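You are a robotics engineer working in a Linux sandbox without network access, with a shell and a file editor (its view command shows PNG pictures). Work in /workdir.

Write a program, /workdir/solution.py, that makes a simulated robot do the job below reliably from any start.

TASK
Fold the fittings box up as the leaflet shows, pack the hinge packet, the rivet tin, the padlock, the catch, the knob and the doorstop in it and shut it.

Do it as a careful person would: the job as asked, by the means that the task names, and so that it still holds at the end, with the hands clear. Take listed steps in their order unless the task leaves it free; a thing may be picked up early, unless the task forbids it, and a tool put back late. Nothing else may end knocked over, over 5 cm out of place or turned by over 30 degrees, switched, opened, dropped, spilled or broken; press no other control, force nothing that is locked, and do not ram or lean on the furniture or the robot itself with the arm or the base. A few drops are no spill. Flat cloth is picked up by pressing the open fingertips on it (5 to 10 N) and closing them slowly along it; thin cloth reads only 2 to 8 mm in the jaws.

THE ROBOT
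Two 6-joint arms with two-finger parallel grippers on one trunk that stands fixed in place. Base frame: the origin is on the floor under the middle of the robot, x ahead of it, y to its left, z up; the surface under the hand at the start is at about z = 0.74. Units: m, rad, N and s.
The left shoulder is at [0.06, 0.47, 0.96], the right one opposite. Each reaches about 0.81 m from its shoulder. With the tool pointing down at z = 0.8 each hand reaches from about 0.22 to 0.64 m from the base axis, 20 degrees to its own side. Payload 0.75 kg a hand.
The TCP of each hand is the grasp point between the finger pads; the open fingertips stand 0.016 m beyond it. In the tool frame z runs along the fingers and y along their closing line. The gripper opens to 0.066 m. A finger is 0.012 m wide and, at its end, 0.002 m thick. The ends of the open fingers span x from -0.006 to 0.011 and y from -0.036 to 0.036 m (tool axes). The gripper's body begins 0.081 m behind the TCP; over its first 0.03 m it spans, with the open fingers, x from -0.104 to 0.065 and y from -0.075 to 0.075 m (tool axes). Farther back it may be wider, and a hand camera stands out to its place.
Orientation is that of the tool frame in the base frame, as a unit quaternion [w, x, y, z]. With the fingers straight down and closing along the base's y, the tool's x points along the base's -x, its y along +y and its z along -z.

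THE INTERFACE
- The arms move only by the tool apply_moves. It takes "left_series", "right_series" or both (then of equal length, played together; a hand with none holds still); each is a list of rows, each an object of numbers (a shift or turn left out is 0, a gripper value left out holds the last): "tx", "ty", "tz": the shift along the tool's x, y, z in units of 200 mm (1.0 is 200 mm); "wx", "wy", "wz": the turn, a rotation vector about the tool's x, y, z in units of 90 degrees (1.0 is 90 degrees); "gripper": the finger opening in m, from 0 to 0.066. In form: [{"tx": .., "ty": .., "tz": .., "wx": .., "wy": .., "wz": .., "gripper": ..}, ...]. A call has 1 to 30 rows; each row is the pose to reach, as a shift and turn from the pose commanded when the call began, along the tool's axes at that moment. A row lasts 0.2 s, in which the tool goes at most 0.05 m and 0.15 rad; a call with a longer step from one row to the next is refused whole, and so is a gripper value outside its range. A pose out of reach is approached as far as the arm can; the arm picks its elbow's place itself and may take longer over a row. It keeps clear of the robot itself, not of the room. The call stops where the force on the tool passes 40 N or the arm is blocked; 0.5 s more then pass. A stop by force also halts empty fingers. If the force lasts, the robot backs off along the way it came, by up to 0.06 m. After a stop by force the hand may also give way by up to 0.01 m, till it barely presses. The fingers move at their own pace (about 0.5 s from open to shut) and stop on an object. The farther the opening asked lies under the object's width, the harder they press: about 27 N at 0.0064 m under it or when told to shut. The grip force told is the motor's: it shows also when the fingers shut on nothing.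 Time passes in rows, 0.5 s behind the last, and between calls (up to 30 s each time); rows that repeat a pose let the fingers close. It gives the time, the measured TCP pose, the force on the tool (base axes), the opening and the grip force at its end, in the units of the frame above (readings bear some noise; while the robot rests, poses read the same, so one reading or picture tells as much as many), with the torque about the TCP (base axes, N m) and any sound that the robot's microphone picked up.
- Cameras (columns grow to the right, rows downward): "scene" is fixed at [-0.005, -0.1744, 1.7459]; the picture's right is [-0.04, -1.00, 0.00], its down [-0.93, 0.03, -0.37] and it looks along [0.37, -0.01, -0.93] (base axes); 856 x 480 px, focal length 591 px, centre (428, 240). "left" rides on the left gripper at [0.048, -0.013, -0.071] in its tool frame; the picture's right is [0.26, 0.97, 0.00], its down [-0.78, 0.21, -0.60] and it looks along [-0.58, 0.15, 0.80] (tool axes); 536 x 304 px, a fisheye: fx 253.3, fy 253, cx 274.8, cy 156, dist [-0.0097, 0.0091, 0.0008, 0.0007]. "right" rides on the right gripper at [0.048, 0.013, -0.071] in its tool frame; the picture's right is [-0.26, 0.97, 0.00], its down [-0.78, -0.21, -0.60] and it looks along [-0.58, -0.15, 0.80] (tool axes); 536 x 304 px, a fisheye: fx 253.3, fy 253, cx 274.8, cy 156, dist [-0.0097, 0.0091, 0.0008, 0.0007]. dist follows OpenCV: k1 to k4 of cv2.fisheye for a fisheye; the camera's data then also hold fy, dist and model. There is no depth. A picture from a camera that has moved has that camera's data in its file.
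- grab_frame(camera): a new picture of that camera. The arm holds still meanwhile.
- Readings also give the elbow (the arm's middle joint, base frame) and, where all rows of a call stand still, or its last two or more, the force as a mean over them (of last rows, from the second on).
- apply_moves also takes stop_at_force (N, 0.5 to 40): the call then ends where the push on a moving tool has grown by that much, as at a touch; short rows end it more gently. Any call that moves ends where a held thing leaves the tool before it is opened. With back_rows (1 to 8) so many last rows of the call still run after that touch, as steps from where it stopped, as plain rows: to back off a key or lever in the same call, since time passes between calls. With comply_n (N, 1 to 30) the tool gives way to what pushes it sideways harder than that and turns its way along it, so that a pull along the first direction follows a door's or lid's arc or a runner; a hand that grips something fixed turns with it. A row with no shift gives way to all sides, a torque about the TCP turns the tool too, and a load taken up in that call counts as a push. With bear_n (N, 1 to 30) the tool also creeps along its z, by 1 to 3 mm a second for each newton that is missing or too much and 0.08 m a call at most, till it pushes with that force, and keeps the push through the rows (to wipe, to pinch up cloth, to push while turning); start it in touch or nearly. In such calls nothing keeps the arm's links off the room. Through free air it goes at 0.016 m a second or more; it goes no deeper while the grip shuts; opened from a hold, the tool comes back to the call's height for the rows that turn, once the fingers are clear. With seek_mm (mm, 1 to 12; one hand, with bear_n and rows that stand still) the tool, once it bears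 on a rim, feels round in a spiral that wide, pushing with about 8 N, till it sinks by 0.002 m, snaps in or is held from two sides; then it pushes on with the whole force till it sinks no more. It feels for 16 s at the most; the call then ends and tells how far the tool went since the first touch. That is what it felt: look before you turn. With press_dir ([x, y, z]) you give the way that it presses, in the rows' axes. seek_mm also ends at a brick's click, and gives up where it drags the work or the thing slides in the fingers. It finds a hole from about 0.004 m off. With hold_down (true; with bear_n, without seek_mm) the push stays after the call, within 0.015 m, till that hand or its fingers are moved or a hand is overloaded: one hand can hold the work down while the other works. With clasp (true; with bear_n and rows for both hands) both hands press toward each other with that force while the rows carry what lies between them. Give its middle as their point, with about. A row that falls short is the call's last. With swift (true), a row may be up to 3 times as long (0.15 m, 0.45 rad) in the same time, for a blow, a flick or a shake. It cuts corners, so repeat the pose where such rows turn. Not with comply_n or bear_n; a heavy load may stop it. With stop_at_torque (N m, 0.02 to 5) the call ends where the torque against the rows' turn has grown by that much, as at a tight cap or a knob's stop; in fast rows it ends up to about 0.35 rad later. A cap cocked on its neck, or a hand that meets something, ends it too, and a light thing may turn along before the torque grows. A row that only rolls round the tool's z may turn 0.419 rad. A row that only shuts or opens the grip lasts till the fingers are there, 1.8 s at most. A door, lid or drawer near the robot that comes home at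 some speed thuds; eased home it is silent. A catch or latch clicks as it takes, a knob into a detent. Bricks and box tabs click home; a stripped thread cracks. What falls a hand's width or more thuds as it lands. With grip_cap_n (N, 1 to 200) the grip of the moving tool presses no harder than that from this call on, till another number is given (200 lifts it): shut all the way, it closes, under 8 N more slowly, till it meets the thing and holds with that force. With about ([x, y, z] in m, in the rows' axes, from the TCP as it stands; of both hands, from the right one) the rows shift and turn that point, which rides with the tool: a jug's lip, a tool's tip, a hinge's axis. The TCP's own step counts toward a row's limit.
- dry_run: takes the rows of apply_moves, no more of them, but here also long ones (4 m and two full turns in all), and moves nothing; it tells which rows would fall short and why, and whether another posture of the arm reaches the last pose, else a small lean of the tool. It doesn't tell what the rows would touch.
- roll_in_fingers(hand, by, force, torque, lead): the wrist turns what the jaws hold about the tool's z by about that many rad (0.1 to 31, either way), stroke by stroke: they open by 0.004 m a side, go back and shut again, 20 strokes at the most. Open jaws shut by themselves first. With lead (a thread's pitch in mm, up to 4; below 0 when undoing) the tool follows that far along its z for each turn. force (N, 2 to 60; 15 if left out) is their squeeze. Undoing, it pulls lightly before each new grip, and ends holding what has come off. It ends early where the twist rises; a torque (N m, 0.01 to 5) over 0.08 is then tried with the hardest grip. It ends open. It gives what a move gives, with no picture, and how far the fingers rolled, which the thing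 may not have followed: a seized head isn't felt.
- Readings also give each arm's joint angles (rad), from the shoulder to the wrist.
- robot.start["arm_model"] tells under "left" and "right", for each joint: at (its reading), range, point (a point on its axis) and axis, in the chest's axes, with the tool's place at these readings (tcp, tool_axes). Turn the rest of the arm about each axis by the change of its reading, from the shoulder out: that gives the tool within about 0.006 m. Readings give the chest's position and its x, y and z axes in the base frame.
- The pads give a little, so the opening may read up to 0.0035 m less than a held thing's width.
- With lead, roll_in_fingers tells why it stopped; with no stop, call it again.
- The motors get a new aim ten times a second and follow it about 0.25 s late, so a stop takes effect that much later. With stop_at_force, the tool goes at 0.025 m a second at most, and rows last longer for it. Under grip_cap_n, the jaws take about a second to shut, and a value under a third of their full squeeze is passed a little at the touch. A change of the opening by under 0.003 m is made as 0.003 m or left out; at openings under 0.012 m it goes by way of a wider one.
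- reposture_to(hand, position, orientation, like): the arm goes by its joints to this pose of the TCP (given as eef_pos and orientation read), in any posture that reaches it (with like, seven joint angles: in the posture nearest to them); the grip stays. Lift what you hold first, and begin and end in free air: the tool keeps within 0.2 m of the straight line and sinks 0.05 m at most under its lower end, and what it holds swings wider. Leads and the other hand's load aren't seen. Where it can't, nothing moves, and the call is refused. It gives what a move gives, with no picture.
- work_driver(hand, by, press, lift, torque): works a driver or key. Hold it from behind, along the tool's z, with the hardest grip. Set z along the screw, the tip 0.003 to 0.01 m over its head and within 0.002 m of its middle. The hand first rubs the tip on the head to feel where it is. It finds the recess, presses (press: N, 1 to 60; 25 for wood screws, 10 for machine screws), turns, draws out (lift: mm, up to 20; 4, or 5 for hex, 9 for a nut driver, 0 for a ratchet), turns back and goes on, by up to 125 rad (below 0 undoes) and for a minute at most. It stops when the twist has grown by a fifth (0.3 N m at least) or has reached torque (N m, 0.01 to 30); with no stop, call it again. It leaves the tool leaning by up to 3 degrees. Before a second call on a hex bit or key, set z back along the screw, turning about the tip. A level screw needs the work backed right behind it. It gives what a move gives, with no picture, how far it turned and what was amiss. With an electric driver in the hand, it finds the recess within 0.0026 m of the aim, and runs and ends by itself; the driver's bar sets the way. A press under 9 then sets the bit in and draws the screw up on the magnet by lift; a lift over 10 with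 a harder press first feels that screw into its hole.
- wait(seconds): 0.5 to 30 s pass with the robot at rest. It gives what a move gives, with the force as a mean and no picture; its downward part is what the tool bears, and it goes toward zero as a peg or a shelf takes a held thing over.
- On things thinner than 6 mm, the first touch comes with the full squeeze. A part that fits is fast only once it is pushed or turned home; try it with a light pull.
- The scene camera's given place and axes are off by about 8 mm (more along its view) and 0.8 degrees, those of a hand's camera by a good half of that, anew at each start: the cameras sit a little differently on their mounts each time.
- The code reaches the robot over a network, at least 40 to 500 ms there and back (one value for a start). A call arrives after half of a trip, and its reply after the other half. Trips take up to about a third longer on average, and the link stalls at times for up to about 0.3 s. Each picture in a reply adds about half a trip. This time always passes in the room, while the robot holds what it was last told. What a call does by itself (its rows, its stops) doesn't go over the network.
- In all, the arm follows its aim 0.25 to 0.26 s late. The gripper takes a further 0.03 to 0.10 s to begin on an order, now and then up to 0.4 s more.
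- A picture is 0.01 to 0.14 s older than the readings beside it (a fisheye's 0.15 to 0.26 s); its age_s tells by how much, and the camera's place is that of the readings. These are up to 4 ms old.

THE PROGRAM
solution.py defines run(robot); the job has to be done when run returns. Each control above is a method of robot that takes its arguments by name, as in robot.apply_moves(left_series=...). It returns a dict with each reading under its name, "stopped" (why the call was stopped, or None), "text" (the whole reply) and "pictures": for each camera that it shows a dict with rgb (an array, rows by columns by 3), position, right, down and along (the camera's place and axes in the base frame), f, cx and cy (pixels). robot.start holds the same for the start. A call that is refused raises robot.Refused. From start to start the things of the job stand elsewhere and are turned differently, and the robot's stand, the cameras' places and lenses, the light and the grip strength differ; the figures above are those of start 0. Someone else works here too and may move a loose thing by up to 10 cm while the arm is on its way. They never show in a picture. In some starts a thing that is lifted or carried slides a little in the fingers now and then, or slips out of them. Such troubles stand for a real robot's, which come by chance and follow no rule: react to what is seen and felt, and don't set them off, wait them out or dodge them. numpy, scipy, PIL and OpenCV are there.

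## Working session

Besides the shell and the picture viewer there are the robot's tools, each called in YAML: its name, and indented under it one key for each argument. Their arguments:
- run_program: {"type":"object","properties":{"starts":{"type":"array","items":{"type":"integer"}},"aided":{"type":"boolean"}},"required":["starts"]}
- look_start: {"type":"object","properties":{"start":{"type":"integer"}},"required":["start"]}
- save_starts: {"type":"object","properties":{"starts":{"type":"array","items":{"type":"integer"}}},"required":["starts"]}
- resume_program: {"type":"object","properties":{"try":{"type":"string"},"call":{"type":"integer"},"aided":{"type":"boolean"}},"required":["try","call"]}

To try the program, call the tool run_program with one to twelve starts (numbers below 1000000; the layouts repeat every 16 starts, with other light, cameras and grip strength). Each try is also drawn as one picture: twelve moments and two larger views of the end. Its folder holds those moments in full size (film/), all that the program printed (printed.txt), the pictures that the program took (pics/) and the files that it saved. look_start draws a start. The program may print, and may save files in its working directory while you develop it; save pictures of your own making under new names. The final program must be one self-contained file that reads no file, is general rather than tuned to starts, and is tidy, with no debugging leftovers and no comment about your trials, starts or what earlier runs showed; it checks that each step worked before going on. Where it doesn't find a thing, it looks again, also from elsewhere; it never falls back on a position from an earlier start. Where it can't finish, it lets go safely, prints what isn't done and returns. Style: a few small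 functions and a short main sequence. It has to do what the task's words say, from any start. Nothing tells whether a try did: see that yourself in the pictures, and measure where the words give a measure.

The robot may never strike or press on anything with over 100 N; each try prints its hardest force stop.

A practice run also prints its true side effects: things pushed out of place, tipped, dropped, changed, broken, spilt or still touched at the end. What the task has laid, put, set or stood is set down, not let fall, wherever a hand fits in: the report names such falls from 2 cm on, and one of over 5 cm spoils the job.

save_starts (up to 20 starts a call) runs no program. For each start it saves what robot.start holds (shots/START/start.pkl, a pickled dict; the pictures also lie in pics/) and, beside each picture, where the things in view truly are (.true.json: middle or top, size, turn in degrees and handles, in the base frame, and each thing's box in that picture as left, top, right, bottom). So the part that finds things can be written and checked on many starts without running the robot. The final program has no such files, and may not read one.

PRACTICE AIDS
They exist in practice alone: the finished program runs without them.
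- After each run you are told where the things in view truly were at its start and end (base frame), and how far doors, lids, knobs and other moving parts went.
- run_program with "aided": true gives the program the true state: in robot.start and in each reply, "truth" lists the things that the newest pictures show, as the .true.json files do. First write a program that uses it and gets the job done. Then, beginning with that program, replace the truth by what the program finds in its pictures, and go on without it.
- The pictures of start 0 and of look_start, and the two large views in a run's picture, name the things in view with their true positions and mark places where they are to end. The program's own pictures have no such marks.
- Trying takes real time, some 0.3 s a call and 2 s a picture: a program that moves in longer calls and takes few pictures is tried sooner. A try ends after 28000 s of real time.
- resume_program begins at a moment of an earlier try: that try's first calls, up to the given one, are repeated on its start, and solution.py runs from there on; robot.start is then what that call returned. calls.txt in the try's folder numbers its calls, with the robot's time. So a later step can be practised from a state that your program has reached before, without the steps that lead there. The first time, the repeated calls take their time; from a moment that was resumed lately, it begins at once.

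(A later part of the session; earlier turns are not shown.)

View /workdir/tmp/a.png

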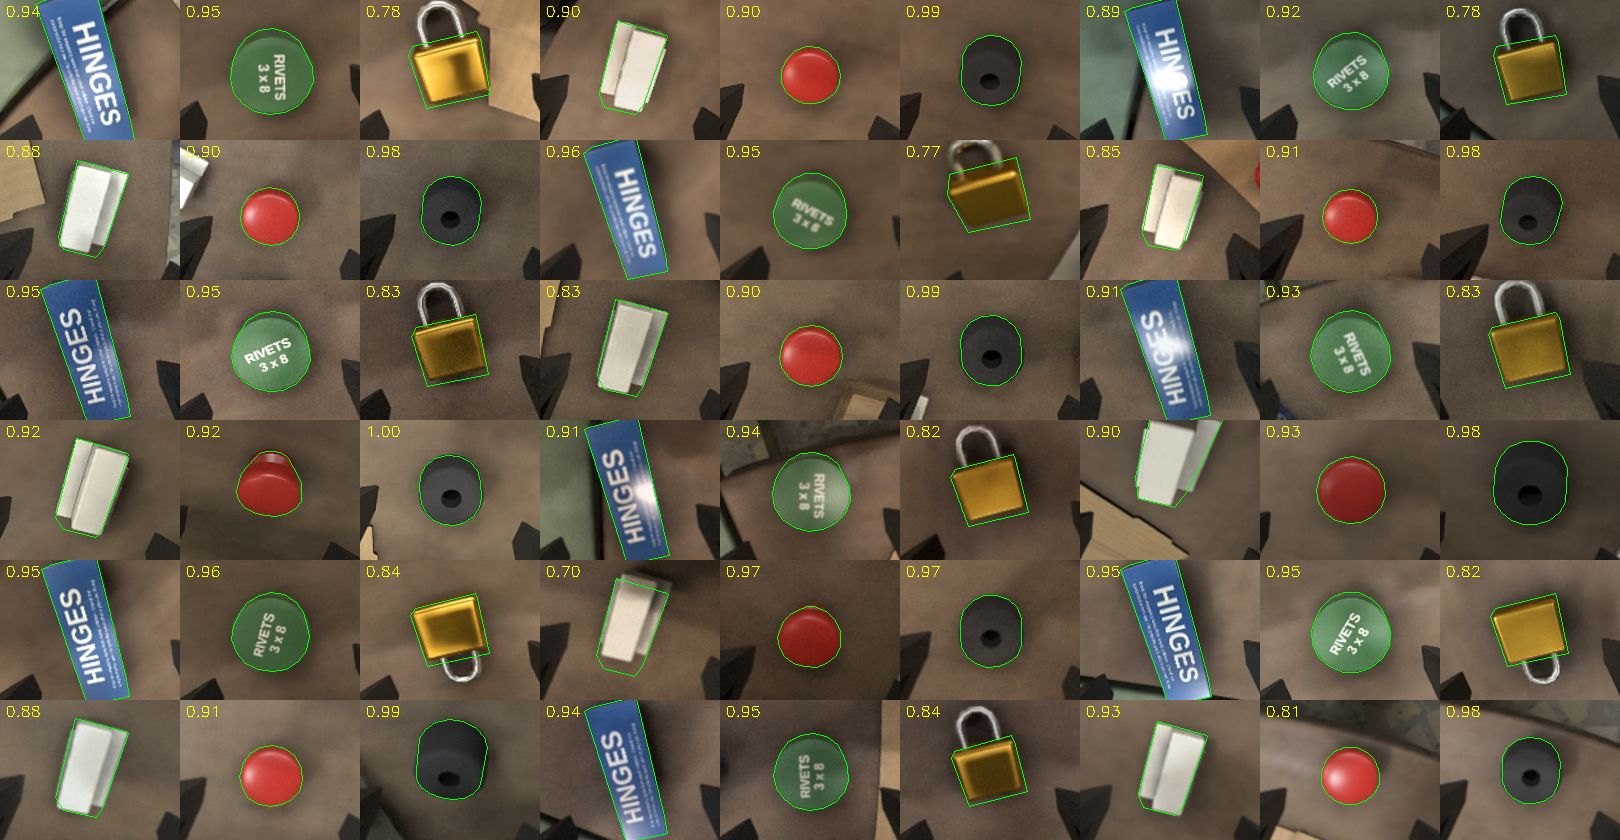

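```bash
cd /workdir && ls -la src dev && wc -l src/*.py && cat src/a_geom.py src/b_box.py src/c_view.py
```

```text
dev:
total 216
drwxr-xr-x 3 agent agent  4096 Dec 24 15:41 .
drwxr-xr-x 9 agent agent  4096 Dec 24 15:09 ..
drwxr-xr-x 2 agent agent  4096 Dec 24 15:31 __pycache__
-rw-r--r-- 1 agent agent  1238 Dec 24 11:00 an10.py
-rw-r--r-- 1 agent agent  2134 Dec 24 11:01 an10b.py
-rw-r--r-- 1 agent agent  2302 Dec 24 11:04 an10c.py
-rw-r--r-- 1 agent agent   523 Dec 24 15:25 build.py
-rw-r--r-- 1 agent agent 47068 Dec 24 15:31 built.py
-rw-r--r-- 1 agent agent  1757 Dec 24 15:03 cal.pkl
-rw-r--r-- 1 agent agent 10528 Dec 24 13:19 ctl.py
-rw-r--r-- 1 agent agent  1305 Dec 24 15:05 data.py
-rw-r--r-- 1 agent agent  2422 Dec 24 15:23 design.py
-rw-r--r-- 1 agent agent   975 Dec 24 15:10 ev1.py
-rw-r--r-- 1 agent agent  1393 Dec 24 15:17 ev2.py
-rw-r--r-- 1 agent agent  1420 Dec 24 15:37 ev3.py
-rw-r--r-- 1 agent agent   922 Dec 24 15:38 ev4.py
-rw-r--r-- 1 agent agent  1304 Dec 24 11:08 fric.py
-rw-r--r-- 1 agent agent 20033 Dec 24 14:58 job.py
-rw-r--r-- 1 agent agent  2473 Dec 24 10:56 kin.py
-rw-r--r-- 1 agent agent  1663 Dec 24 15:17 lib.py
-rw-r--r-- 1 agent agent  1145 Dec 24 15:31 m1.py
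-rw-r--r-- 1 agent agent  1411 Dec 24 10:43 mos.py
-rw-r--r-- 1 agent agent   803 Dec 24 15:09 old.py
-rw-r--r-- 1 agent agent   439 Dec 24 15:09 ov.py
-rwxr-xr-x 1 agent agent   157 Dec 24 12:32 p.sh
-rw-r--r-- 1 agent agent  1691 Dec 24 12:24 reach.py
-rw-r--r-- 1 agent agent  1801 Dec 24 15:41 reach2.py
-rw-r--r-- 1 agent agent  1447 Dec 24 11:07 rect.py
-rw-r--r-- 1 agent agent   732 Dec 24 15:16 shots.py
-rw-r--r-- 1 agent agent   848 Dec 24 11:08 stiff.py
-rw-r--r-- 1 agent agent   661 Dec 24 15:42 t.py
-rw-r--r-- 1 agent agent  2413 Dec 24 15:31 tail.py
-rw-r--r-- 1 agent agent  1238 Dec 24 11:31 tops.py
-rw-r--r-- 1 agent agent  1361 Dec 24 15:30 views.py
-rw-r--r-- 1 agent agent  8154 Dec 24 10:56 vis.py
-rw-r--r-- 1 agent agent  1349 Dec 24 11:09 zoom.py

src:
total 76
drwxr-xr-x 2 agent agent  4096 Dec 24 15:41 .
drwxr-xr-x 9 agent agent  4096 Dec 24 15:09 ..
-rw-r--r-- 1 agent agent  1849 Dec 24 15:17 a_geom.py
-rw-r--r-- 1 agent agent  6416 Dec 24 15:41 b_box.py
-rw-r--r-- 1 agent agent  7658 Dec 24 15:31 c_view.py
-rw-r--r-- 1 agent agent  7917 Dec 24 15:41 d_arm.py
-rw-r--r-- 1 agent agent 10478 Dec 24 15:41 e_find.py
-rw-r--r-- 1 agent agent  7307 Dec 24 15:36 f_rig.py
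-rw-r--r-- 1 agent agent  5429 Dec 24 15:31 g_job.py
-rw-r--r-- 1 agent agent 12080 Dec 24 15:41 i_fold.py
   71 src/a_geom.py
  132 src/b_box.py
  147 src/c_view.py
  148 src/d_arm.py
  196 src/e_find.py
  146 src/f_rig.py
  115 src/g_job.py
  256 src/i_fold.py
 1211 total
"""Folds the fittings box, packs the six fittings in it and shuts it.

Lengths are in mm, forces in N and angles in degrees (joint angles in rad). The box's own frame has its origin on
the bench under the middle of its base, u toward the far side wall and v toward the front wall.
"""
import re
from collections import namedtuple
from copy import deepcopy
from itertools import product

import cv2
import numpy as np
from numpy.linalg import norm
from scipy.optimize import least_squares
from scipy.spatial import cKDTree
from scipy.spatial.transform import Rotation

BENCH = 740.0


class Failed(Exception):
    """A step could not be done."""


# ---------------------------------------------------------------- geometry

def vec(*values):
    return np.array(values, float)


UP = vec(0, 0, 1)


def unit(v):
    return v / (norm(v, axis=-1, keepdims=True) + 1e-12)


def ramp(x, start, end):
    return np.clip((x - start) / (end - start), 0, 1)


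def rotation(vector):
    return cv2.Rodrigues(np.asarray(vector, float))[0]


def rotation_vector(R):
    return Rotation.from_matrix(R).as_rotvec()


def about(axis, radians):
    R, j, k = np.eye(3), (axis + 1) % 3, (axis + 2) % 3
    R[j, j] = R[k, k] = np.cos(radians)
    R[k, j], R[j, k] = np.sin(radians), -np.sin(radians)
    return R


def yawed(degrees):
    return about(2, np.radians(degrees))


def tool(azimuth, lean):
    """Tool axes with the fingers leaning from straight down toward the azimuth and closing across it."""
    return yawed(azimuth) @ about(1, -np.radians(lean)) @ np.diag([-1., 1, -1])


def inside(polygon, points):
    x, y, a, b = points[:, :1], points[:, 1:2], polygon, np.roll(polygon, -1, 0)
    slope = (b[:, 0] - a[:, 0]) / (b[:, 1] - a[:, 1] + 1e-9)
    return (((a[:, 1] > y) != (b[:, 1] > y)) & (x < a[:, 0] + (y - a[:, 1]) * slope)).sum(1) % 2 == 1


# ---------------------------------------------------------------- the box

Panel = namedtuple('Panel', 'parent hinge axis outline')
SKIN = 1.5  # half the card's thickness; the hinges lie half way through it


def mirrored(points, su=1, sv=1):
    return np.array(points, float)[::su * sv] * (su, sv)


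def symmetric(*half):
    return np.vstack([half, mirrored(half, -1)])


def make_panels():
    """The blank's panels, each after its parent, with counter-clockwise outlines."""
    panels = {
        'base': Panel(None, (0, 0), (1, 0), symmetric((96.4, -74.1), (96.4, 74.1))),
        'front': Panel('base', (0, 74.1), (1, 0), symmetric((97.7, 74.1), (97.7, 125.2))),
        'top': Panel('front', (0, 125.2), (1, 0), symmetric((93.7, 125.2), (93.7, 131.9))),
        'inner': Panel('top', (0, 131.9), (1, 0),
                       symmetric((93.7, 131.9), (90.8, 180), (71, 180), (69, 183), (38, 183), (36, 180))),
        'back': Panel('base', (0, -74.1), (-1, 0), symmetric((96.3, -125), (96.3, -74.1))),
        'lid': Panel('back', (0, -125), (-1, 0), symmetric((92.3, -263.3), (92.3, -125))),
        'flap': Panel('lid', (0, -263.3), (-1, 0), symmetric((75.7, -306.1), (87.7, -263.3)))}
    side = [(96.4, -70.7), (147.8, -70.7), (147.8, 70.7), (96.4, 70.7)]
    ear = [(99.4, 70.7), (145.9, 70.7), (145.9, 110), (136, 129.7), (99.4, 129.7)]
    wing = [(92.3, -131), (92.3, -257), (135.5, -241), (135.5, -178), (121, -152.5), (112, -142.5), (101, -134)]
    for s, name in ((1, 'far'), (-1, 'near')):
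        panels[name + ' side'] = Panel('base', (96.4 * s, 0), (0, -s), mirrored(side, s))
        panels[name + ' front ear'] = Panel(name + ' side', (0, 70.7), (1, 0), mirrored(ear, s))
        panels[name + ' back ear'] = Panel(name + ' side', (0, -70.7), (-1, 0), mirrored(ear, s, -1))
        panels[name + ' wing'] = Panel('lid', (92.3 * s, 0), (0, -s), mirrored(wing, s))
    return panels


PANELS = make_panels()
INDEX = {name: i for i, name in enumerate(PANELS)}
SLOTS = [mirrored([(35, 65.2), (35, 69.7), (71, 69.7), (71, 65.2)], s) for s in (1, -1)]


def sample_borders(step=4):
    """Points on the panels' borders: place, direction, panel, and the hinge there (0 at a cut edge)."""
    rows = []
    for i, outline in [*enumerate(p.outline for p in PANELS.values()), *((0, slot) for slot in SLOTS)]:
        for a, b in zip(outline, np.roll(outline, -1, 0)):
            n, t = int(norm(b - a) / step), unit(b - a)
            points = a + np.outer((np.arange(n) + 0.5) / max(n, 1), b - a)
            hinge = np.zeros(n)
            for k, other in enumerate(PANELS.values()):
                hinge[inside(other.outline, points + 0.3 * vec(t[1], -t[0])) & (k != i)] = max(i, k)
            rows += [(*p, 0, *t, 0, i, h) for p, h in zip(points, hinge) if n > 1]
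    rows = np.array(rows)
    return rows[:, :3], rows[:, 3:6], rows[:, 6].astype(int), rows[:, 7].astype(int)


BORDER, BORDER_DIR, BORDER_PANEL, BORDER_HINGE = sample_borders()
GRID = vec(*product(range(-145, 150, 10), range(-303, 190, 10), [0]))
FACES = [GRID[inside(p.outline, GRID)] for p in PANELS.values()]


class Box:
    """Where the box lies, and how far each of its hinges is bent."""

    def __init__(self, x, y, yaw=0, angles=None):
        self.place, self.angles = vec(x, y, yaw), dict(angles or {})

    @property
    def axes(self):
        return yawed(self.place[2])

    def point(self, p):
        return vec(*self.place[:2], BENCH) + np.asarray(p, float) @ self.axes.T

    def local(self, p):
        return (p - vec(*self.place[:2], BENCH)) @ self.axes

    def angle(self, name):
        return self.angles.get(name, 0)

    def bent(self, angles):
        return Box(*self.place, {**self.angles, **angles})

    def frames(self):
        """Each panel's axes and origin in the box's frame."""
        R, t = [np.eye(3)], [UP * SKIN]
        for name, panel in list(PANELS.items())[1:]:
            turn = rotation(vec(*panel.axis, 0) * np.radians(self.angle(name)))
            hinge, k = vec(*panel.hinge, 0), INDEX[panel.parent]
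            R.append(R[k] @ turn)
            t.append(t[k] + R[k] @ (hinge - turn @ hinge))
        return np.array(R), np.array(t)

    def on(self, panel, p, angles):
        """Where a point of the flat blank gets to with its panel at these angles, and that panel's axes."""
        R, t = self.bent(angles).frames()
        return R[INDEX[panel]] @ vec(*p) + t[INDEX[panel]], R[INDEX[panel]]

    def carry(self, panels, points):
        R, t = self.frames()
        return self.point(np.einsum('nij,nj->ni', R[panels], points) + t[panels])

    def surface(self):
        panels = np.concatenate([BORDER_PANEL] + [[i] * len(face) for i, face in enumerate(FACES)]).astype(int)
        return self.carry(panels, np.vstack([BORDER] + FACES))

    def edges(self, eye):
        """The border points that an eye sees: their numbers, their places on the panels, and which are outline."""
        R, t = self.frames()
        eye = self.local(eye)
        eyes = np.einsum('kji,kj->ki', R, eye - t)
        sight = unit(eyes[BORDER_PANEL] - BORDER)
        outward = np.cross(BORDER_DIR, UP)
        away = unit(np.cross(BORDER_DIR, sight)) * np.sign(sight[:, 2:])
        bends = np.abs([90] + [self.angle(name) for name in list(PANELS)[1:]])[BORDER_HINGE]
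        found = []
        for outline, face in ((False, np.sign(sight[:, 2])), (True, np.sign(away[:, 2]))):
            ids = np.flatnonzero((bends > 35) & (outline | (np.abs(sight[:, 2]) > 0.12)))
            places = BORDER[ids] + np.outer(face[ids] * SKIN, UP)
            panel = BORDER_PANEL[ids]
            probes = np.einsum('nij,nj->ni', R[panel], places + (away[ids] if outline else -outward[ids])) + t[panel]
            clear = np.ones(len(ids), bool)
            for k, other in enumerate(PANELS.values()):
                p, level = (probes - t[k]) @ R[k], SKIN * np.sign(eyes[k, 2])
                behind = (p[:, 2] - level) * np.sign(level) < -0.5
                hits = p + (eyes[k] - p) * ((level - p[:, 2]) / (eyes[k, 2] - p[:, 2] + 1e-9))[:, None]
                test = np.flatnonzero(clear & (panel != k) & (behind | (outline & (abs(p[:, 2]) < abs(eyes[k, 2])))))
                clear[test[inside(other.outline, hits[test])]] = False
            found.append((ids[clear], places[clear], np.full(clear.sum(), outline)))
        return [np.concatenate(part) for part in zip(*found)]


# ---------------------------------------------------------------- pictures

FINGER = vec((7, -0.5, 18), (7, 4, 18), (12, -0.5, -60), (13, 27, -30), (16, 44, -45), (16, 46, -75))


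class View:
    """A picture, the camera that took it, and which of its pixels the robot doesn't hide."""

    def __init__(self, picture):
        u, _, v = np.linalg.svd(vec(picture['right'], picture['down'], picture['along']).T)
        self.position, self.axes = self.told = 1000 * vec(*picture['position']), u @ v
        self.focal = vec(picture['f'], picture.get('fy', picture['f']))
        self.centre = vec(picture['cx'], picture['cy']) - 0.5
        self.fisheye = picture.get('dist')
        self.rgb = np.asarray(picture['rgb'], np.float32)
        red, green, blue = cv2.split(cv2.GaussianBlur(self.rgb, (0, 0), 0.7))
        self.bright = np.log(0.55 * red + 0.45 * green + 12)
        self.tan = np.log((red + green + 16) / (2 * blue + 16))
        self.colour = cv2.merge([self.bright, self.tan, np.log((red + 8) / (green + 8))])
        self.free = np.ones(red.shape, np.uint8)
        if self.fisheye is not None:
            rows, columns = np.indices(red.shape)
            self.free[np.hypot(columns - self.centre[0], rows - self.centre[1]) > 1.04 * self.focal[0]] = 0

    def stretch(self, angle):
        return 1 + sum(k * angle ** (2 * i + 2) for i, k in enumerate(self.fisheye))

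    def pixels(self, points, error=np.zeros(6)):
        p = (points - self.position - error[:3]) @ self.axes @ rotation(error[3:])
        if self.fisheye is None:
            return p[..., :2] / np.maximum(p[..., 2:], 1) * self.focal + self.centre
        angle = np.arctan2(norm(p[..., :2], axis=-1, keepdims=True), p[..., 2:])
        return unit(p[..., :2]) * angle * self.stretch(angle) * self.focal + self.centre

    def rays(self, pixels):
        m = (np.asarray(pixels, float) - self.centre) / self.focal
        radius = norm(m, axis=-1, keepdims=True)
        angle = np.arctan(radius) if self.fisheye is None else radius / self.stretch(radius / self.stretch(radius))
        return np.concatenate([unit(m) * np.sin(angle), np.cos(angle)], -1) @ self.axes.T

    def on_level(self, pixels, z):
        rays = self.rays(pixels)
        return self.position + rays * (z - self.position[2]) / np.minimum(rays[..., 2:], -1e-3)

    @staticmethod
    def sample(image, pixels, mode=cv2.INTER_LINEAR):
        grid = pixels.astype(np.float32).reshape(len(pixels), -1, 2)
        return cv2.remap(image, grid, None, mode).reshape(pixels.shape[:-1] + image.shape[2:])

    def shows(self, pixels):
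        return self.sample(self.free, pixels, cv2.INTER_NEAREST) > 0

    def hull(self, points):
        return cv2.convexHull(np.clip(self.pixels(points), -3000, 3000).round().astype(np.int32))

    def hide(self, points):
        cv2.fillConvexPoly(self.free, self.hull(points), 0)

    def hide_fingers(self, position, axes, width):
        for side in (1, -1):
            corners = (np.vstack([FINGER, FINGER * (-1, 1, 1)]) + (0, width / 2, 0)) * (1, side, 1)
            self.hide(position + np.vstack([corners, *((corners + c) / 2 for c in corners)]) @ axes.T)

    def hide_balls(self, balls):
        ring = vec(*((np.cos(a), np.sin(a)) for a in np.arange(0, 6.2, 0.5)))
        for *centre, radius in balls:
            sight = unit(centre - self.position)
            if sight @ self.axes[:, 2] > 0.3:
                across = unit(np.cross(sight, self.axes[:, 0]))
                self.hide(centre + 1.15 * radius * ring @ vec(across, np.cross(sight, across)))

    def steps(self, pixels, normals, reach, outline, level):
        """Offsets and strengths of the edges across each point: the card's tan ends, or the brightness changes."""
        offsets = np.arange(-reach - 2, reach + 2.01, 0.5)
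        grid = pixels[:, None] + normals[:, None] * offsets[:, None]
        along, seen = normals[:, None, ::-1] * (-1.2, 1.2), self.shows(grid)

        def fall(image):
            v = sum(self.sample(image, grid + along * d) for d in (-1, 0, 1)) / 3
            return (v[:, 2:-6] + v[:, 3:-5] - v[:, 5:-3] - v[:, 6:-2]) / 2
        light = fall(self.bright)
        s = np.where(outline[:, None], 2 * fall(self.tan), np.where(level[:, None], light, 0.7 * np.abs(light)))
        seen = seen[:, :-8] & seen[:, 8:]
        a, b, c = s[:, :-2], s[:, 1:-1], s[:, 2:]
        peak = (b >= a) & (b > c) & (b > 0.035) & seen[:, :-2] & seen[:, 2:]
        where = offsets[5:-5] + 0.25 * (a - c) / np.minimum(a - 2 * b + c, -1e-6)
        return np.where(peak, where, 0), np.where(peak, np.minimum(b / 0.2, 1), 0)


Fit = namedtuple('Fit', 'box cameras spread score share')


def fit_box(box, views, shift=4, hinges=None, camera=(0.7, 0.004), scales=(6, 4, 2.5, 1.5, 1)):
    """Fits the box's place, some of its hinges and the cameras' errors to the edges in the pictures.

    shift, hinges and camera tell how unsure each is; scales are the pixel distances over which edges attract.
    """
    hinges = hinges or {}
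    own = 3 + len(hinges)
    sigma = np.r_[shift, shift, shift / 3, list(hinges.values()), np.tile(np.repeat(camera, 3), len(views))]

    def state(x):
        x = x * sigma
        bent = {name: box.angle(name) + change for name, change in zip(hinges, x[3:])}
        return Box(*box.place + x[:3], {**box.angles, **bent}), x[own:].reshape(-1, 6)

    def measure(k, view, x, scale):
        now, errors = state(x)
        ids, places, outline = now.edges(view.position + errors[k, :3])
        keep = view.shows(view.pixels(now.carry(BORDER_PANEL[ids], places), errors[k]))
        ids, places, outline = ids[keep], places[keep], outline[keep]
        if not len(ids):
            return np.zeros((0, len(x))), *np.zeros((2, 0, 4 * int(2 * scale + 2) - 1)), np.zeros(0)

        def project(x, nudge=0):
            moved, errors = state(x)
            return view.pixels(moved.carry(BORDER_PANEL[ids], places + nudge), errors[k])
        pixels = project(x)
        along = project(x, 0.1 * BORDER_DIR[ids]) - pixels
        normals = unit(along[:, ::-1] * (1, -1))
        normals *= np.sign(((project(x, 0.1 * np.cross(BORDER_DIR[ids], UP)) - pixels) * normals).sum(1))[:, None]
        slopes = np.zeros((len(ids), len(x)))
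        for j in [*range(own), *range(own + 6 * k, own + 6 * k + 6)]:
            slopes[:, j] = ((project(x + 1e-3 * np.eye(len(x))[j]) - pixels) * normals).sum(1) * 1e3
        level = (now.frames()[0][BORDER_PANEL[ids], 2, 2] > 0.97) & (BORDER_HINGE[ids] == 0)
        weights = np.minimum(norm(along, axis=1) * 13, 1) * np.where(outline, 0.5, 1)
        return slopes, *view.steps(pixels, normals, int(2 * scale + 2), outline, level), weights

    x = np.zeros(len(sigma))
    for scale in scales:
        slopes, offsets, strengths, weights = map(np.concatenate, zip(*(
            measure(k, view, x, scale) for k, view in enumerate(views))))
        change = np.zeros(len(x))
        for _ in range(5):
            pull = strengths ** 2 * np.exp(-0.5 * ((offsets - (slopes @ change)[:, None]) / scale) ** 2)
            total = pull.sum(1)
            match = total / (total + 0.25)
            trust = match * weights / (2 * scale ** 2)
            information = slopes.T @ (slopes * trust[:, None]) + np.eye(len(x))
            change = np.linalg.solve(information, slopes.T @ (trust * (pull * offsets).sum(1) / (total + 1e-9)) - x)
        x = x + change
    spread = np.linalg.inv(information) * np.outer(sigma, sigma)
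    return Fit(*state(x), spread, (match - 0.15) @ weights - x @ x / 2, match @ weights / (weights.sum() + 5))


def best(fits):
    return max(fits, key=lambda fit: fit.score)
```

```bash
cd /workdir && cat src/d_arm.py src/e_find.py
```

```text
# ---------------------------------------------------------------- the arms

OPEN = 66.0
TIP = vec(3.5, 0, 17.5)  # the middle of the fingertips in the tool's frame
UPPER_ARM, FOREARM, HAND, KINK = 305.94, 300.0, 199.7, 0.1974
FLANGE = vec((0, 0, 1), (0, 1, 0), (-1, 0, 0))
LIMITS = vec((-3.054, 3.054), (-1.815, 1.221), (0.035, 3.106), (-3.054, 3.054), (-1.832, 2.199), (-3.054, 3.054))
FRICTION = vec(3, 14, 8, 4, 4, 4) / 1000  # rad by which each joint lags behind its command
STIFFNESS = vec(73, 230, 250, 15, 37, 12) * 1000  # N mm per rad
LEVERS = vec(450, 450, 400, 150, 220, 90)  # mm that the hand sweeps per rad
SAG = vec(0, 34, 21, 0, 0, 0) / 1e6  # rad per mm of lever
FINGER_BALLS = vec((0, 1, 12, 7), (0, 4, 0, 9), (0, 8, -17, 14), (0, 12, -50, 26))
HAND_BALLS = vec((0, -55, -95, 26), (0, -20, -95, 28), (0, 20, -95, 28), (0, 55, -95, 26), (-78, 0, -100, 34),
                 (-45, 0, -105, 28), (50, 0, -80, 24), (0, 0, -135, 38), (0, 0, -170, 35))


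class Goal(namedtuple('Goal', 'tip axes width push', defaults=(OPEN, np.zeros(3)))):
    """Where the fingertips are to be, how wide, and with what force they are to push there."""

    def shifted(self, by):
        return Goal(self.tip + by, self.axes, self.width)

    def raised(self, by):
        return self.shifted(UP * by)

    def backed(self, by):
        return self.shifted(-self.axes[:, 2] * by)

    def eased(self):
        return self.raised(0)

    def opened(self, width):
        return self._replace(width=width)

    def pushing(self, force):
        return self._replace(push=self.push + force)


def at(box, p, axes, width=OPEN, finger=0, push=(0, 0, 0)):
    """The goal, given in the box's frame, that puts the lowest edge of the tips, or of one finger's, at a point."""
    axes = box.axes @ axes
    corner = vec(-4.5 * np.clip(8 * axes[2, 0], -1, 1), finger * width / 2, 0)
    return Goal(box.point(p) - axes @ corner, axes, width, box.axes @ vec(*push))


class Arm:
    """One arm: its kinematics, its calibration, and the commands that make up for its soft joints."""

    def __init__(self, name, start):
        self.name, self.side = name, 1 if name == 'left' else -1
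        self.mirror, self.shoulder = np.diag([1., -self.side, 1]), vec(60, 470 * self.side, 960)
        self.offsets, self.sense = np.zeros((2, 6))
        self.cargo, self.holding = np.zeros((0, 4)), None
        self.park = Goal(vec(300, 620 * self.side, 980), tool(-20 * self.side, 5))
        self.read(start)
        self.rest()
        self.command = self.told

    def read(self, reply):
        self.reading = vec(*reply[self.name + '_joint angles'])[[0, 1, 3, 4, 5, 6]]
        w, x, y, z = reply[self.name + '_orientation']
        self.width = float(np.clip(1000 * reply[self.name + '_grip_width'], 0, OPEN))
        self.told = 1000 * vec(*reply[self.name + '_eef_pos']), Rotation.from_quat([x, y, z, w]).as_matrix(), self.width
        self.joints = self.reading + self.offsets
        self.position, self.axes = self.correct(*self.told[:2], self.reading, self.offsets, np.zeros(6))
        self.tip = self.position + self.axes @ TIP

    def rest(self):
        """Makes the measured pose the goal."""
        self.goal, self.target = Goal(self.tip, self.axes, self.width), self.joints
        self.load, self.bias = np.zeros((2, 6))

    def correct(self, position, axes, reading, offsets, mount):
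        """The true pose of something on the hand, from the pose told and the errors of the joints and of its mount."""
        (p0, R0), (p1, R1) = self.forward(reading)[:2], self.forward(reading + offsets)[:2]
        return p1 + R1 @ (R0.T @ (position - p0) + mount[:3]), R1 @ R0.T @ axes @ rotation(mount[3:])

    def forward(self, q):
        """The tool's position and axes, and a point on each joint's axis and that axis."""
        turned = about(2, q[0])
        elbow = turned @ about(1, q[1] + KINK)[:, 2] * UPPER_ARM
        forearm = turned @ about(1, q[1] + q[2] - np.pi / 2)
        wrist, rolled = elbow + forearm[:, 0] * FOREARM, forearm @ about(0, q[3])
        axes = rolled @ about(1, q[4]) @ about(0, q[5]) @ FLANGE
        points = self.shoulder + vec(0 * elbow, 0 * elbow, elbow, wrist, wrist, wrist) @ self.mirror
        turns = vec(UP, turned[:, 1], turned[:, 1], forearm[:, 0], rolled[:, 1], axes[:, 2]) @ self.mirror * -self.side
        axes = self.mirror @ axes @ self.mirror
        return points[3] + axes[:, 2] * HAND, axes, points, turns

    def solve(self, goal):
        """The joint angles for a goal, and by how many mm it could be missed and still be reached with ease."""
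        wrist = self.mirror @ (goal.tip - goal.axes @ (TIP + UP * HAND) - self.shoulder)
        spare = UPPER_ARM + FOREARM - 2 - norm(wrist)
        span = norm(wrist) + min(spare, 0)
        heading = np.arctan2(wrist[1], wrist[0])
        pitch = np.arctan2(norm(wrist[:2]), wrist[2]) - KINK
        pitch -= np.arccos((UPPER_ARM ** 2 + span ** 2 - FOREARM ** 2) / (2 * UPPER_ARM * span))
        bend = np.pi + KINK - np.arccos((UPPER_ARM ** 2 + FOREARM ** 2 - span ** 2) / (2 * UPPER_ARM * FOREARM))
        L = (about(2, heading) @ about(1, pitch + bend - np.pi / 2)).T @ self.mirror @ goal.axes @ self.mirror @ FLANGE.T
        q = vec(heading, pitch, bend, np.arctan2(L[1, 0], -L[2, 0]), np.arccos(np.clip(L[0, 0], -1, 1)),
                np.arctan2(L[0, 1], L[0, 2]))
        read = q - self.offsets
        return q, min(spare, 300 * min((read - LIMITS[:, 0]).min() - 0.03, (LIMITS[:, 1] - read).min() - 0.03,
                                       read[4] - 0.15, 2.4 - abs(read[3])))

    def ease(self, *goals):
        return min(self.solve(goal)[1] for goal in goals)

    def row(self, q, width, push=np.zeros(3)):
        """The pose to command so that the joints come to q, and push, against their sag and friction."""
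        position, axes, points, turns = self.forward(q)
        lever = np.cross(turns, position + axes @ TIP - points)
        load = lever @ push / STIFFNESS
        self.sense = np.clip(self.sense + (q - self.target + load - self.load) / 0.003, -1, 1)
        self.target, self.load = q, load
        sag = -np.cross(turns, position - points)[:, 2] * SAG
        return *self.forward(q - self.offsets - sag + FRICTION * self.sense + self.bias + load)[:2], width

    def series(self, rows):
        """Rows as the robot takes them: relative to the pose last commanded."""
        origin, turn, _ = self.command
        return [dict(zip(('tx', 'ty', 'tz', 'wx', 'wy', 'wz', 'gripper'), map(float, (
            *(position - origin) @ turn / 200, *rotation_vector(turn.T @ axes) * 2 / np.pi,
            np.clip(width, 0, OPEN) / 1000)))) for position, axes, width in rows]

    def balls(self, q=None, width=None, whole=False):
        """Balls (x, y, z, radius) that fill the hand, what it holds and the forearm, or the whole arm."""
        position, axes, points, _ = self.forward(self.joints if q is None else q)
        finger = FINGER_BALLS + (0, (self.width if width is None else width) / 2, 0, 0)
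        hand = np.vstack([finger, finger * (1, -1, 1, 1), HAND_BALLS, self.cargo])
        hand[:, :3] = position + hand[:, :3] @ axes.T
        links = [(*points[3] + (points[2] - points[3]) * t, 40) for t in (0, 0.2, 0.4, 0.6)]
        if whole:
            links += [(*points[2] + (end - points[2]) * t, 62) for end in points[[0, 3]] for t in (0, 0.2, 0.4)]
            links += [(*points[0] + (points[2] - points[0]) * t, 75) for t in (0, 0.2, 0.4)]
        return np.vstack([hand, links])


def gap(balls, others):
    return (norm(balls[:, None, :3] - others[:, :3], axis=2) - balls[:, None, 3] - others[:, 3]).min()


def headroom(balls):
    """How far balls are from the bench and from the robot's trunk."""
    trunk = np.hypot(np.maximum(balls[:, 0] - 180, 0), np.maximum(balls[:, 2] - 870, 0))
    return np.minimum(trunk, balls[:, 2] - BENCH) - balls[:, 3]


# ---------------------------------------------------------------- finding things

CELL = 2.5
MAP = np.stack(np.meshgrid(np.arange(130, 800, CELL), np.arange(-720, 720, CELL), BENCH, indexing='ij'), -1)[:, :, 0]
Fitting = namedtuple('Fitting', 'shape width grip turns spot')


def block(length, width, low, high):
    return vec(*product((-length / 2, length / 2), (-width / 2, width / 2), (low, high)))


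def disc(diameter, *heights):
    return vec(*((diameter / 2 * np.cos(a), diameter / 2 * np.sin(a), z) for a in np.arange(16) * np.pi / 8
                 for z in heights))


# Each fitting's corners, its width and what the jaws read across it, the turn after which it looks the same again
# (0 if round), and its spot in the box.
FITTINGS = {
    'hinge packet': Fitting(block(79, 25, 0, 20), 25, 24, 180, (-52, -20)),
    'rivet tin': Fitting(disc(39, 0, 20), 39, 38, 0, (52, -33)),
    'padlock': Fitting(block(30, 34, 0, 16), 34, 33, 360, (-2, -25)),
    'catch': Fitting(np.vstack([block(46, 28, 0, 3), block(46, 18, 3, 16)]), 28, 18, 180, (52, 22)),
    'knob': Fitting(np.vstack([disc(20, 0), disc(30, 15, 21), disc(22, 24)]), 30, 26, 0, (-52, 41)),
    'doorstop': Fitting(np.vstack([disc(34, 0), disc(29, 22)]), 34, 29, 0, (-2, 37))}
SHACKLE = block(24, 24, 5, 11) + (27, 0, 0)


def placed(shape, place):
    """A shape's points when it stands at (x, y, z, yaw)."""
    return shape @ yawed(place[3]).T + place[:3]


def grown(mask, by):
    return cv2.distanceTransform(np.uint8(~mask), cv2.DIST_L2, 5) <= by / CELL


def footprint(name):
    """Points that fill a fitting."""
    shape = np.vstack([FITTINGS[name].shape] + [SHACKLE] * (name == 'padlock'))
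    return np.vstack([shape * t + corner * (1 - t) for corner in shape[::1 + len(shape) // 9] for t in (0.15, 0.3, 0.5, 1)])


def cell(points):
    return np.round((points[:, :2] - MAP[0, 0, :2]) / CELL).astype(int)


def cells(points):
    """The map's cells that points lie over."""
    mask, (i, j) = np.zeros(MAP.shape[:2], bool), cell(points).T
    keep = (i >= 0) & (i < mask.shape[0]) & (j >= 0) & (j < mask.shape[1])
    mask[i[keep], j[keep]] = True
    return mask


def covered(view, points):
    """The map's cells that a surface, given by its points, hides in a view."""
    return ~grown(~grown(cells(view.on_level(view.pixels(points), BENCH)), 9), 9)


def search_box(view, box, yaws):
    """Finds the box anywhere on the bench, by its card being brighter and more tan than what surrounds it."""
    pixels = view.pixels(MAP)
    card, seen = view.sample(view.bright + 3 * np.minimum(view.tan, 0.7), pixels), view.shows(pixels)
    card = np.where(seen, np.clip(card - np.median(card[seen]), -0.5, 0.9), 0.2).astype(np.float32)
    guesses = []
    for yaw in yaws:
        trial = Box(450, 0, yaw, box.angles)
        shape = covered(view, trial.surface())
        rim = grown(shape, 25) & ~shape
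        left, top, width, height = cv2.boundingRect(np.uint8(rim))
        pattern = np.float32(shape / shape.sum() - rim / rim.sum())[top:top + height, left:left + width]
        match = cv2.matchTemplate(cv2.copyMakeBorder(card, 40, 40, 40, 40, cv2.BORDER_CONSTANT), pattern, cv2.TM_CCORR)
        _, score, _, (column, row) = cv2.minMaxLoc(match)
        trial.place[:2] += (vec(row - top, column - left) - 40) * CELL
        guesses.append((score, trial))
    guesses = [guess for _, guess in sorted(guesses, key=lambda g: -g[0])[:6]]
    return best(fit_box(guess, [view], 12, scales=(8, 5, 3, 1.5, 1)) for guess in guesses)


def tints(colour):
    """How much each pixel looks like each fitting, from its colour against the bench's."""
    light, yellow, red = np.moveaxis(colour + np.float32((0, 0.22, 0.13)), -1, 0)
    grey = ramp(np.hypot(yellow, 1.5 * red), 0.23, 0.11)
    return {'hinge packet': ramp(yellow, -0.08, -0.2),
            'rivet tin': ramp(red, -0.03, -0.11) * ramp(abs(yellow - 0.07), 0.22, 0.14),
            'padlock': ramp(yellow - 2.6 * red, 0.15, 0.35) * ramp(yellow + 0.6 * light, 0.38, 0.52),
            'catch': grey * ramp(light, 0.05, 0.25),
            'knob': ramp(red, 0.5, 0.75),
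            'doorstop': grey * ramp(light, -0.1, -0.25),
            'steel': grey}


def locate(view, name, place):
    """Fits a fitting's shape to a picture near a place. Gives the place and how well it fits, up to 1."""
    fitting = FITTINGS[name]
    ring = view.pixels(placed(np.vstack([disc(size, 0) for size in (60, 80, 100, 120)]), place))
    if view.shows(ring).sum() < 10:
        return place, 0
    colours = view.sample(view.colour, ring)[view.shows(ring)]
    woody = colours[:, 2] >= np.percentile(colours[:, 2], 30)
    left, top, width, height = cv2.boundingRect(np.int32(np.clip(ring, 0, vec(*view.free.shape[::-1]) - 1)))
    window = np.s_[top:top + height, left:left + width]
    tint, seen = tints(view.colour[window] - np.median(colours[woody], 0)), view.free[window] > 0
    own = np.maximum(tint[name], tint['catch'] * 0.8) if name in ('hinge packet', 'rivet tin') else tint[name]

    def area(shape, place):
        return cv2.fillConvexPoly(np.zeros(seen.shape, np.uint8), view.hull(placed(shape, place)) - (left, top), 1) > 0

    def overlap(place):
        total = (own - 0.45)[area(fitting.shape, place) & seen].sum()
        return total + (tint['steel'][area(SHACKLE, place) & seen].sum() if name == 'padlock' else 0)

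    for step in (8, 8, 4, 4, 2, 2, 1, 1, 0.5):
        place = max((place + vec(x, y, 0, 0) * step for x, y in product((0, -1, 1), repeat=2)), key=overlap)
        turns = range(0, fitting.turns, 15) if step > 2 else vec(0, -2, 2) * step
        if fitting.turns:
            place = max((place + vec(0, 0, 0, turn) for turn in turns), key=overlap)
    whole = area(fitting.shape, place)
    body, rim = whole & seen, area(fitting.shape + 9 * unit(fitting.shape * (1, 1, 0)), place) & ~whole & seen
    if body.sum() < 0.5 * cv2.contourArea(view.hull(placed(fitting.shape, place))) or not rim.any():
        return place, 0
    return place, min(own[body].mean(), 2.5 * tint[name][body].mean()) - 1.5 * max(own[rim].mean() - 0.1, 0)


def opened(mask, by):
    """A mask without its parts that are narrower than twice some length."""
    return grown(~grown(~mask, by), by)


def around(image):
    """The mean of a map between 25 and 50 mm from each cell."""
    outer, inner = (cv2.blur(np.float32(image), (size, size)) for size in (41, 21))
    return (41 ** 2 * outer - 21 ** 2 * inner) / (41 ** 2 - 21 ** 2)


def find_boards(white):
    """Points on each leaflet's board and stand. A board leans back by 30 degrees from its lower edge."""
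    sheets = np.uint8(grown(~grown(~grown(white, 3), 7), 11))
    for outline in cv2.findContours(sheets, cv2.RETR_EXTERNAL, cv2.CHAIN_APPROX_NONE)[0]:
        if cv2.contourArea(outline) * CELL ** 2 < 8000:
            continue
        corners = MAP[tuple(cv2.approxPolyDP(cv2.convexHull(outline), 2, True)[:, 0, ::-1].T)]
        edges = [(a, b) for a, b in zip(corners, np.roll(corners, -1, 0)) if abs(unit(b - a)[1]) > 0.9]
        a, b = min(edges, key=lambda edge: (edge[0] + edge[1])[0] - norm(edge[1] - edge[0]) / 2, default=corners[:2])
        a, b = sorted((a, b), key=lambda end: abs(end[1]))
        along = unit(b - a)
        back = np.cross(along, UP) * np.sign(along[1])
        foot = np.linspace(a - 5 * along, a + (max(norm(b - a), 418) + 5) * along, 54)
        yield from (foot + back * d + UP * 1.73 * d for d in range(0, 155, 4))
        yield from (foot[[0, -1]] + back * d + UP * z for d in range(0, 200, 8) for z in range(0, int(1.7 * d), 8))


class Room:
    """The bench as a picture shows it: where it is bare, the leaflets' boards and the clutter of other things."""

    def __init__(self, view, box):
        pixels, card = view.pixels(MAP), covered(view, box.surface())
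        colour, seen = view.sample(view.colour, pixels), view.shows(pixels)
        self.view, self.wood = view, np.median(colour[grown(card, 60) & ~grown(card, 12) & seen], 0)
        light, yellow, red = cv2.split(cv2.GaussianBlur(colour, (0, 0), 1.2) - self.wood)
        white = seen & (light > 0.1) & (np.hypot(yellow + 0.2, 2 * red + 0.24) < 0.12)
        self.boards = np.vstack([MAP[-1, -1], *find_boards(white)])
        self.hidden = ~seen | covered(view, self.boards)
        plain = (np.hypot(*np.gradient(light)) < 0.045) & (np.hypot(yellow, 2 * red) < 0.13)
        _, patches, sizes, _ = cv2.connectedComponentsWithStats(np.uint8(opened(plain & ~self.hidden & ~card, 12)))
        self.bare = (patches > 0) & (sizes[patches, cv2.CC_STAT_AREA] * CELL ** 2 > 8000)
        outline = cv2.convexHull(np.argwhere(self.bare)[:, ::-1])
        self.bench = cv2.fillConvexPoly(np.zeros(seen.shape, np.uint8), outline, 1) > 0
        self.clutter = opened(~(plain | grown(card | self.hidden, 10) | grown(~self.bench, 8)), 4)

    def solids(self, places):
        """Points on the boards and on all clutter but the fittings at these places."""
        fittings = [covered(self.view, placed(footprint(name), place)) for name, place in places.items()]
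        others = opened(self.clutter & ~grown(np.any([self.clutter & False, *fittings], 0), 12), 5)
        feet = MAP[::3, ::3][others[::3, ::3]]
        points = np.vstack([feet + UP * z for z in (8, 22, 36, 50)] + [self.boards[:1]])
        behind = self.view.on_level(self.view.pixels(points), BENCH)
        return np.vstack([self.boards, points[View.sample(np.uint8(others), cell(behind)[:, ::-1]) > 0]])

    def find(self, name):
        """Searches the whole bench for a fitting. Gives its place and how well it fits."""
        colour = self.view.sample(self.view.colour, self.view.pixels(MAP + UP * 15)) - self.wood
        colour[..., 0] -= cv2.medianBlur(np.uint8(np.clip(colour[..., 0] * 80 + 128, 0, 255)), 41) / 80 - 1.6
        tint = tints(colour)[name] * ~self.hidden
        crowd = around(np.maximum(self.clutter, 0.5 * (~self.bench | self.hidden)))
        hope = (cv2.GaussianBlur(tint, (0, 0), 4) - around(tint)) * (1 - crowd) * grown(self.bench, 25)
        found = [(None, 0)]
        for _ in range(4):
            peak = np.unravel_index(hope.argmax(), hope.shape)
            if hope[peak] > 0.1:
                place, score = locate(self.view, name, vec(*MAP[peak], 0))
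                found.append((place, score * (1 - crowd[peak])))
            hope[grown(cells(MAP[peak][None]), 35)] = 0
        dbg(found=found[1:])
        return max(found, key=lambda pair: pair[1])
```

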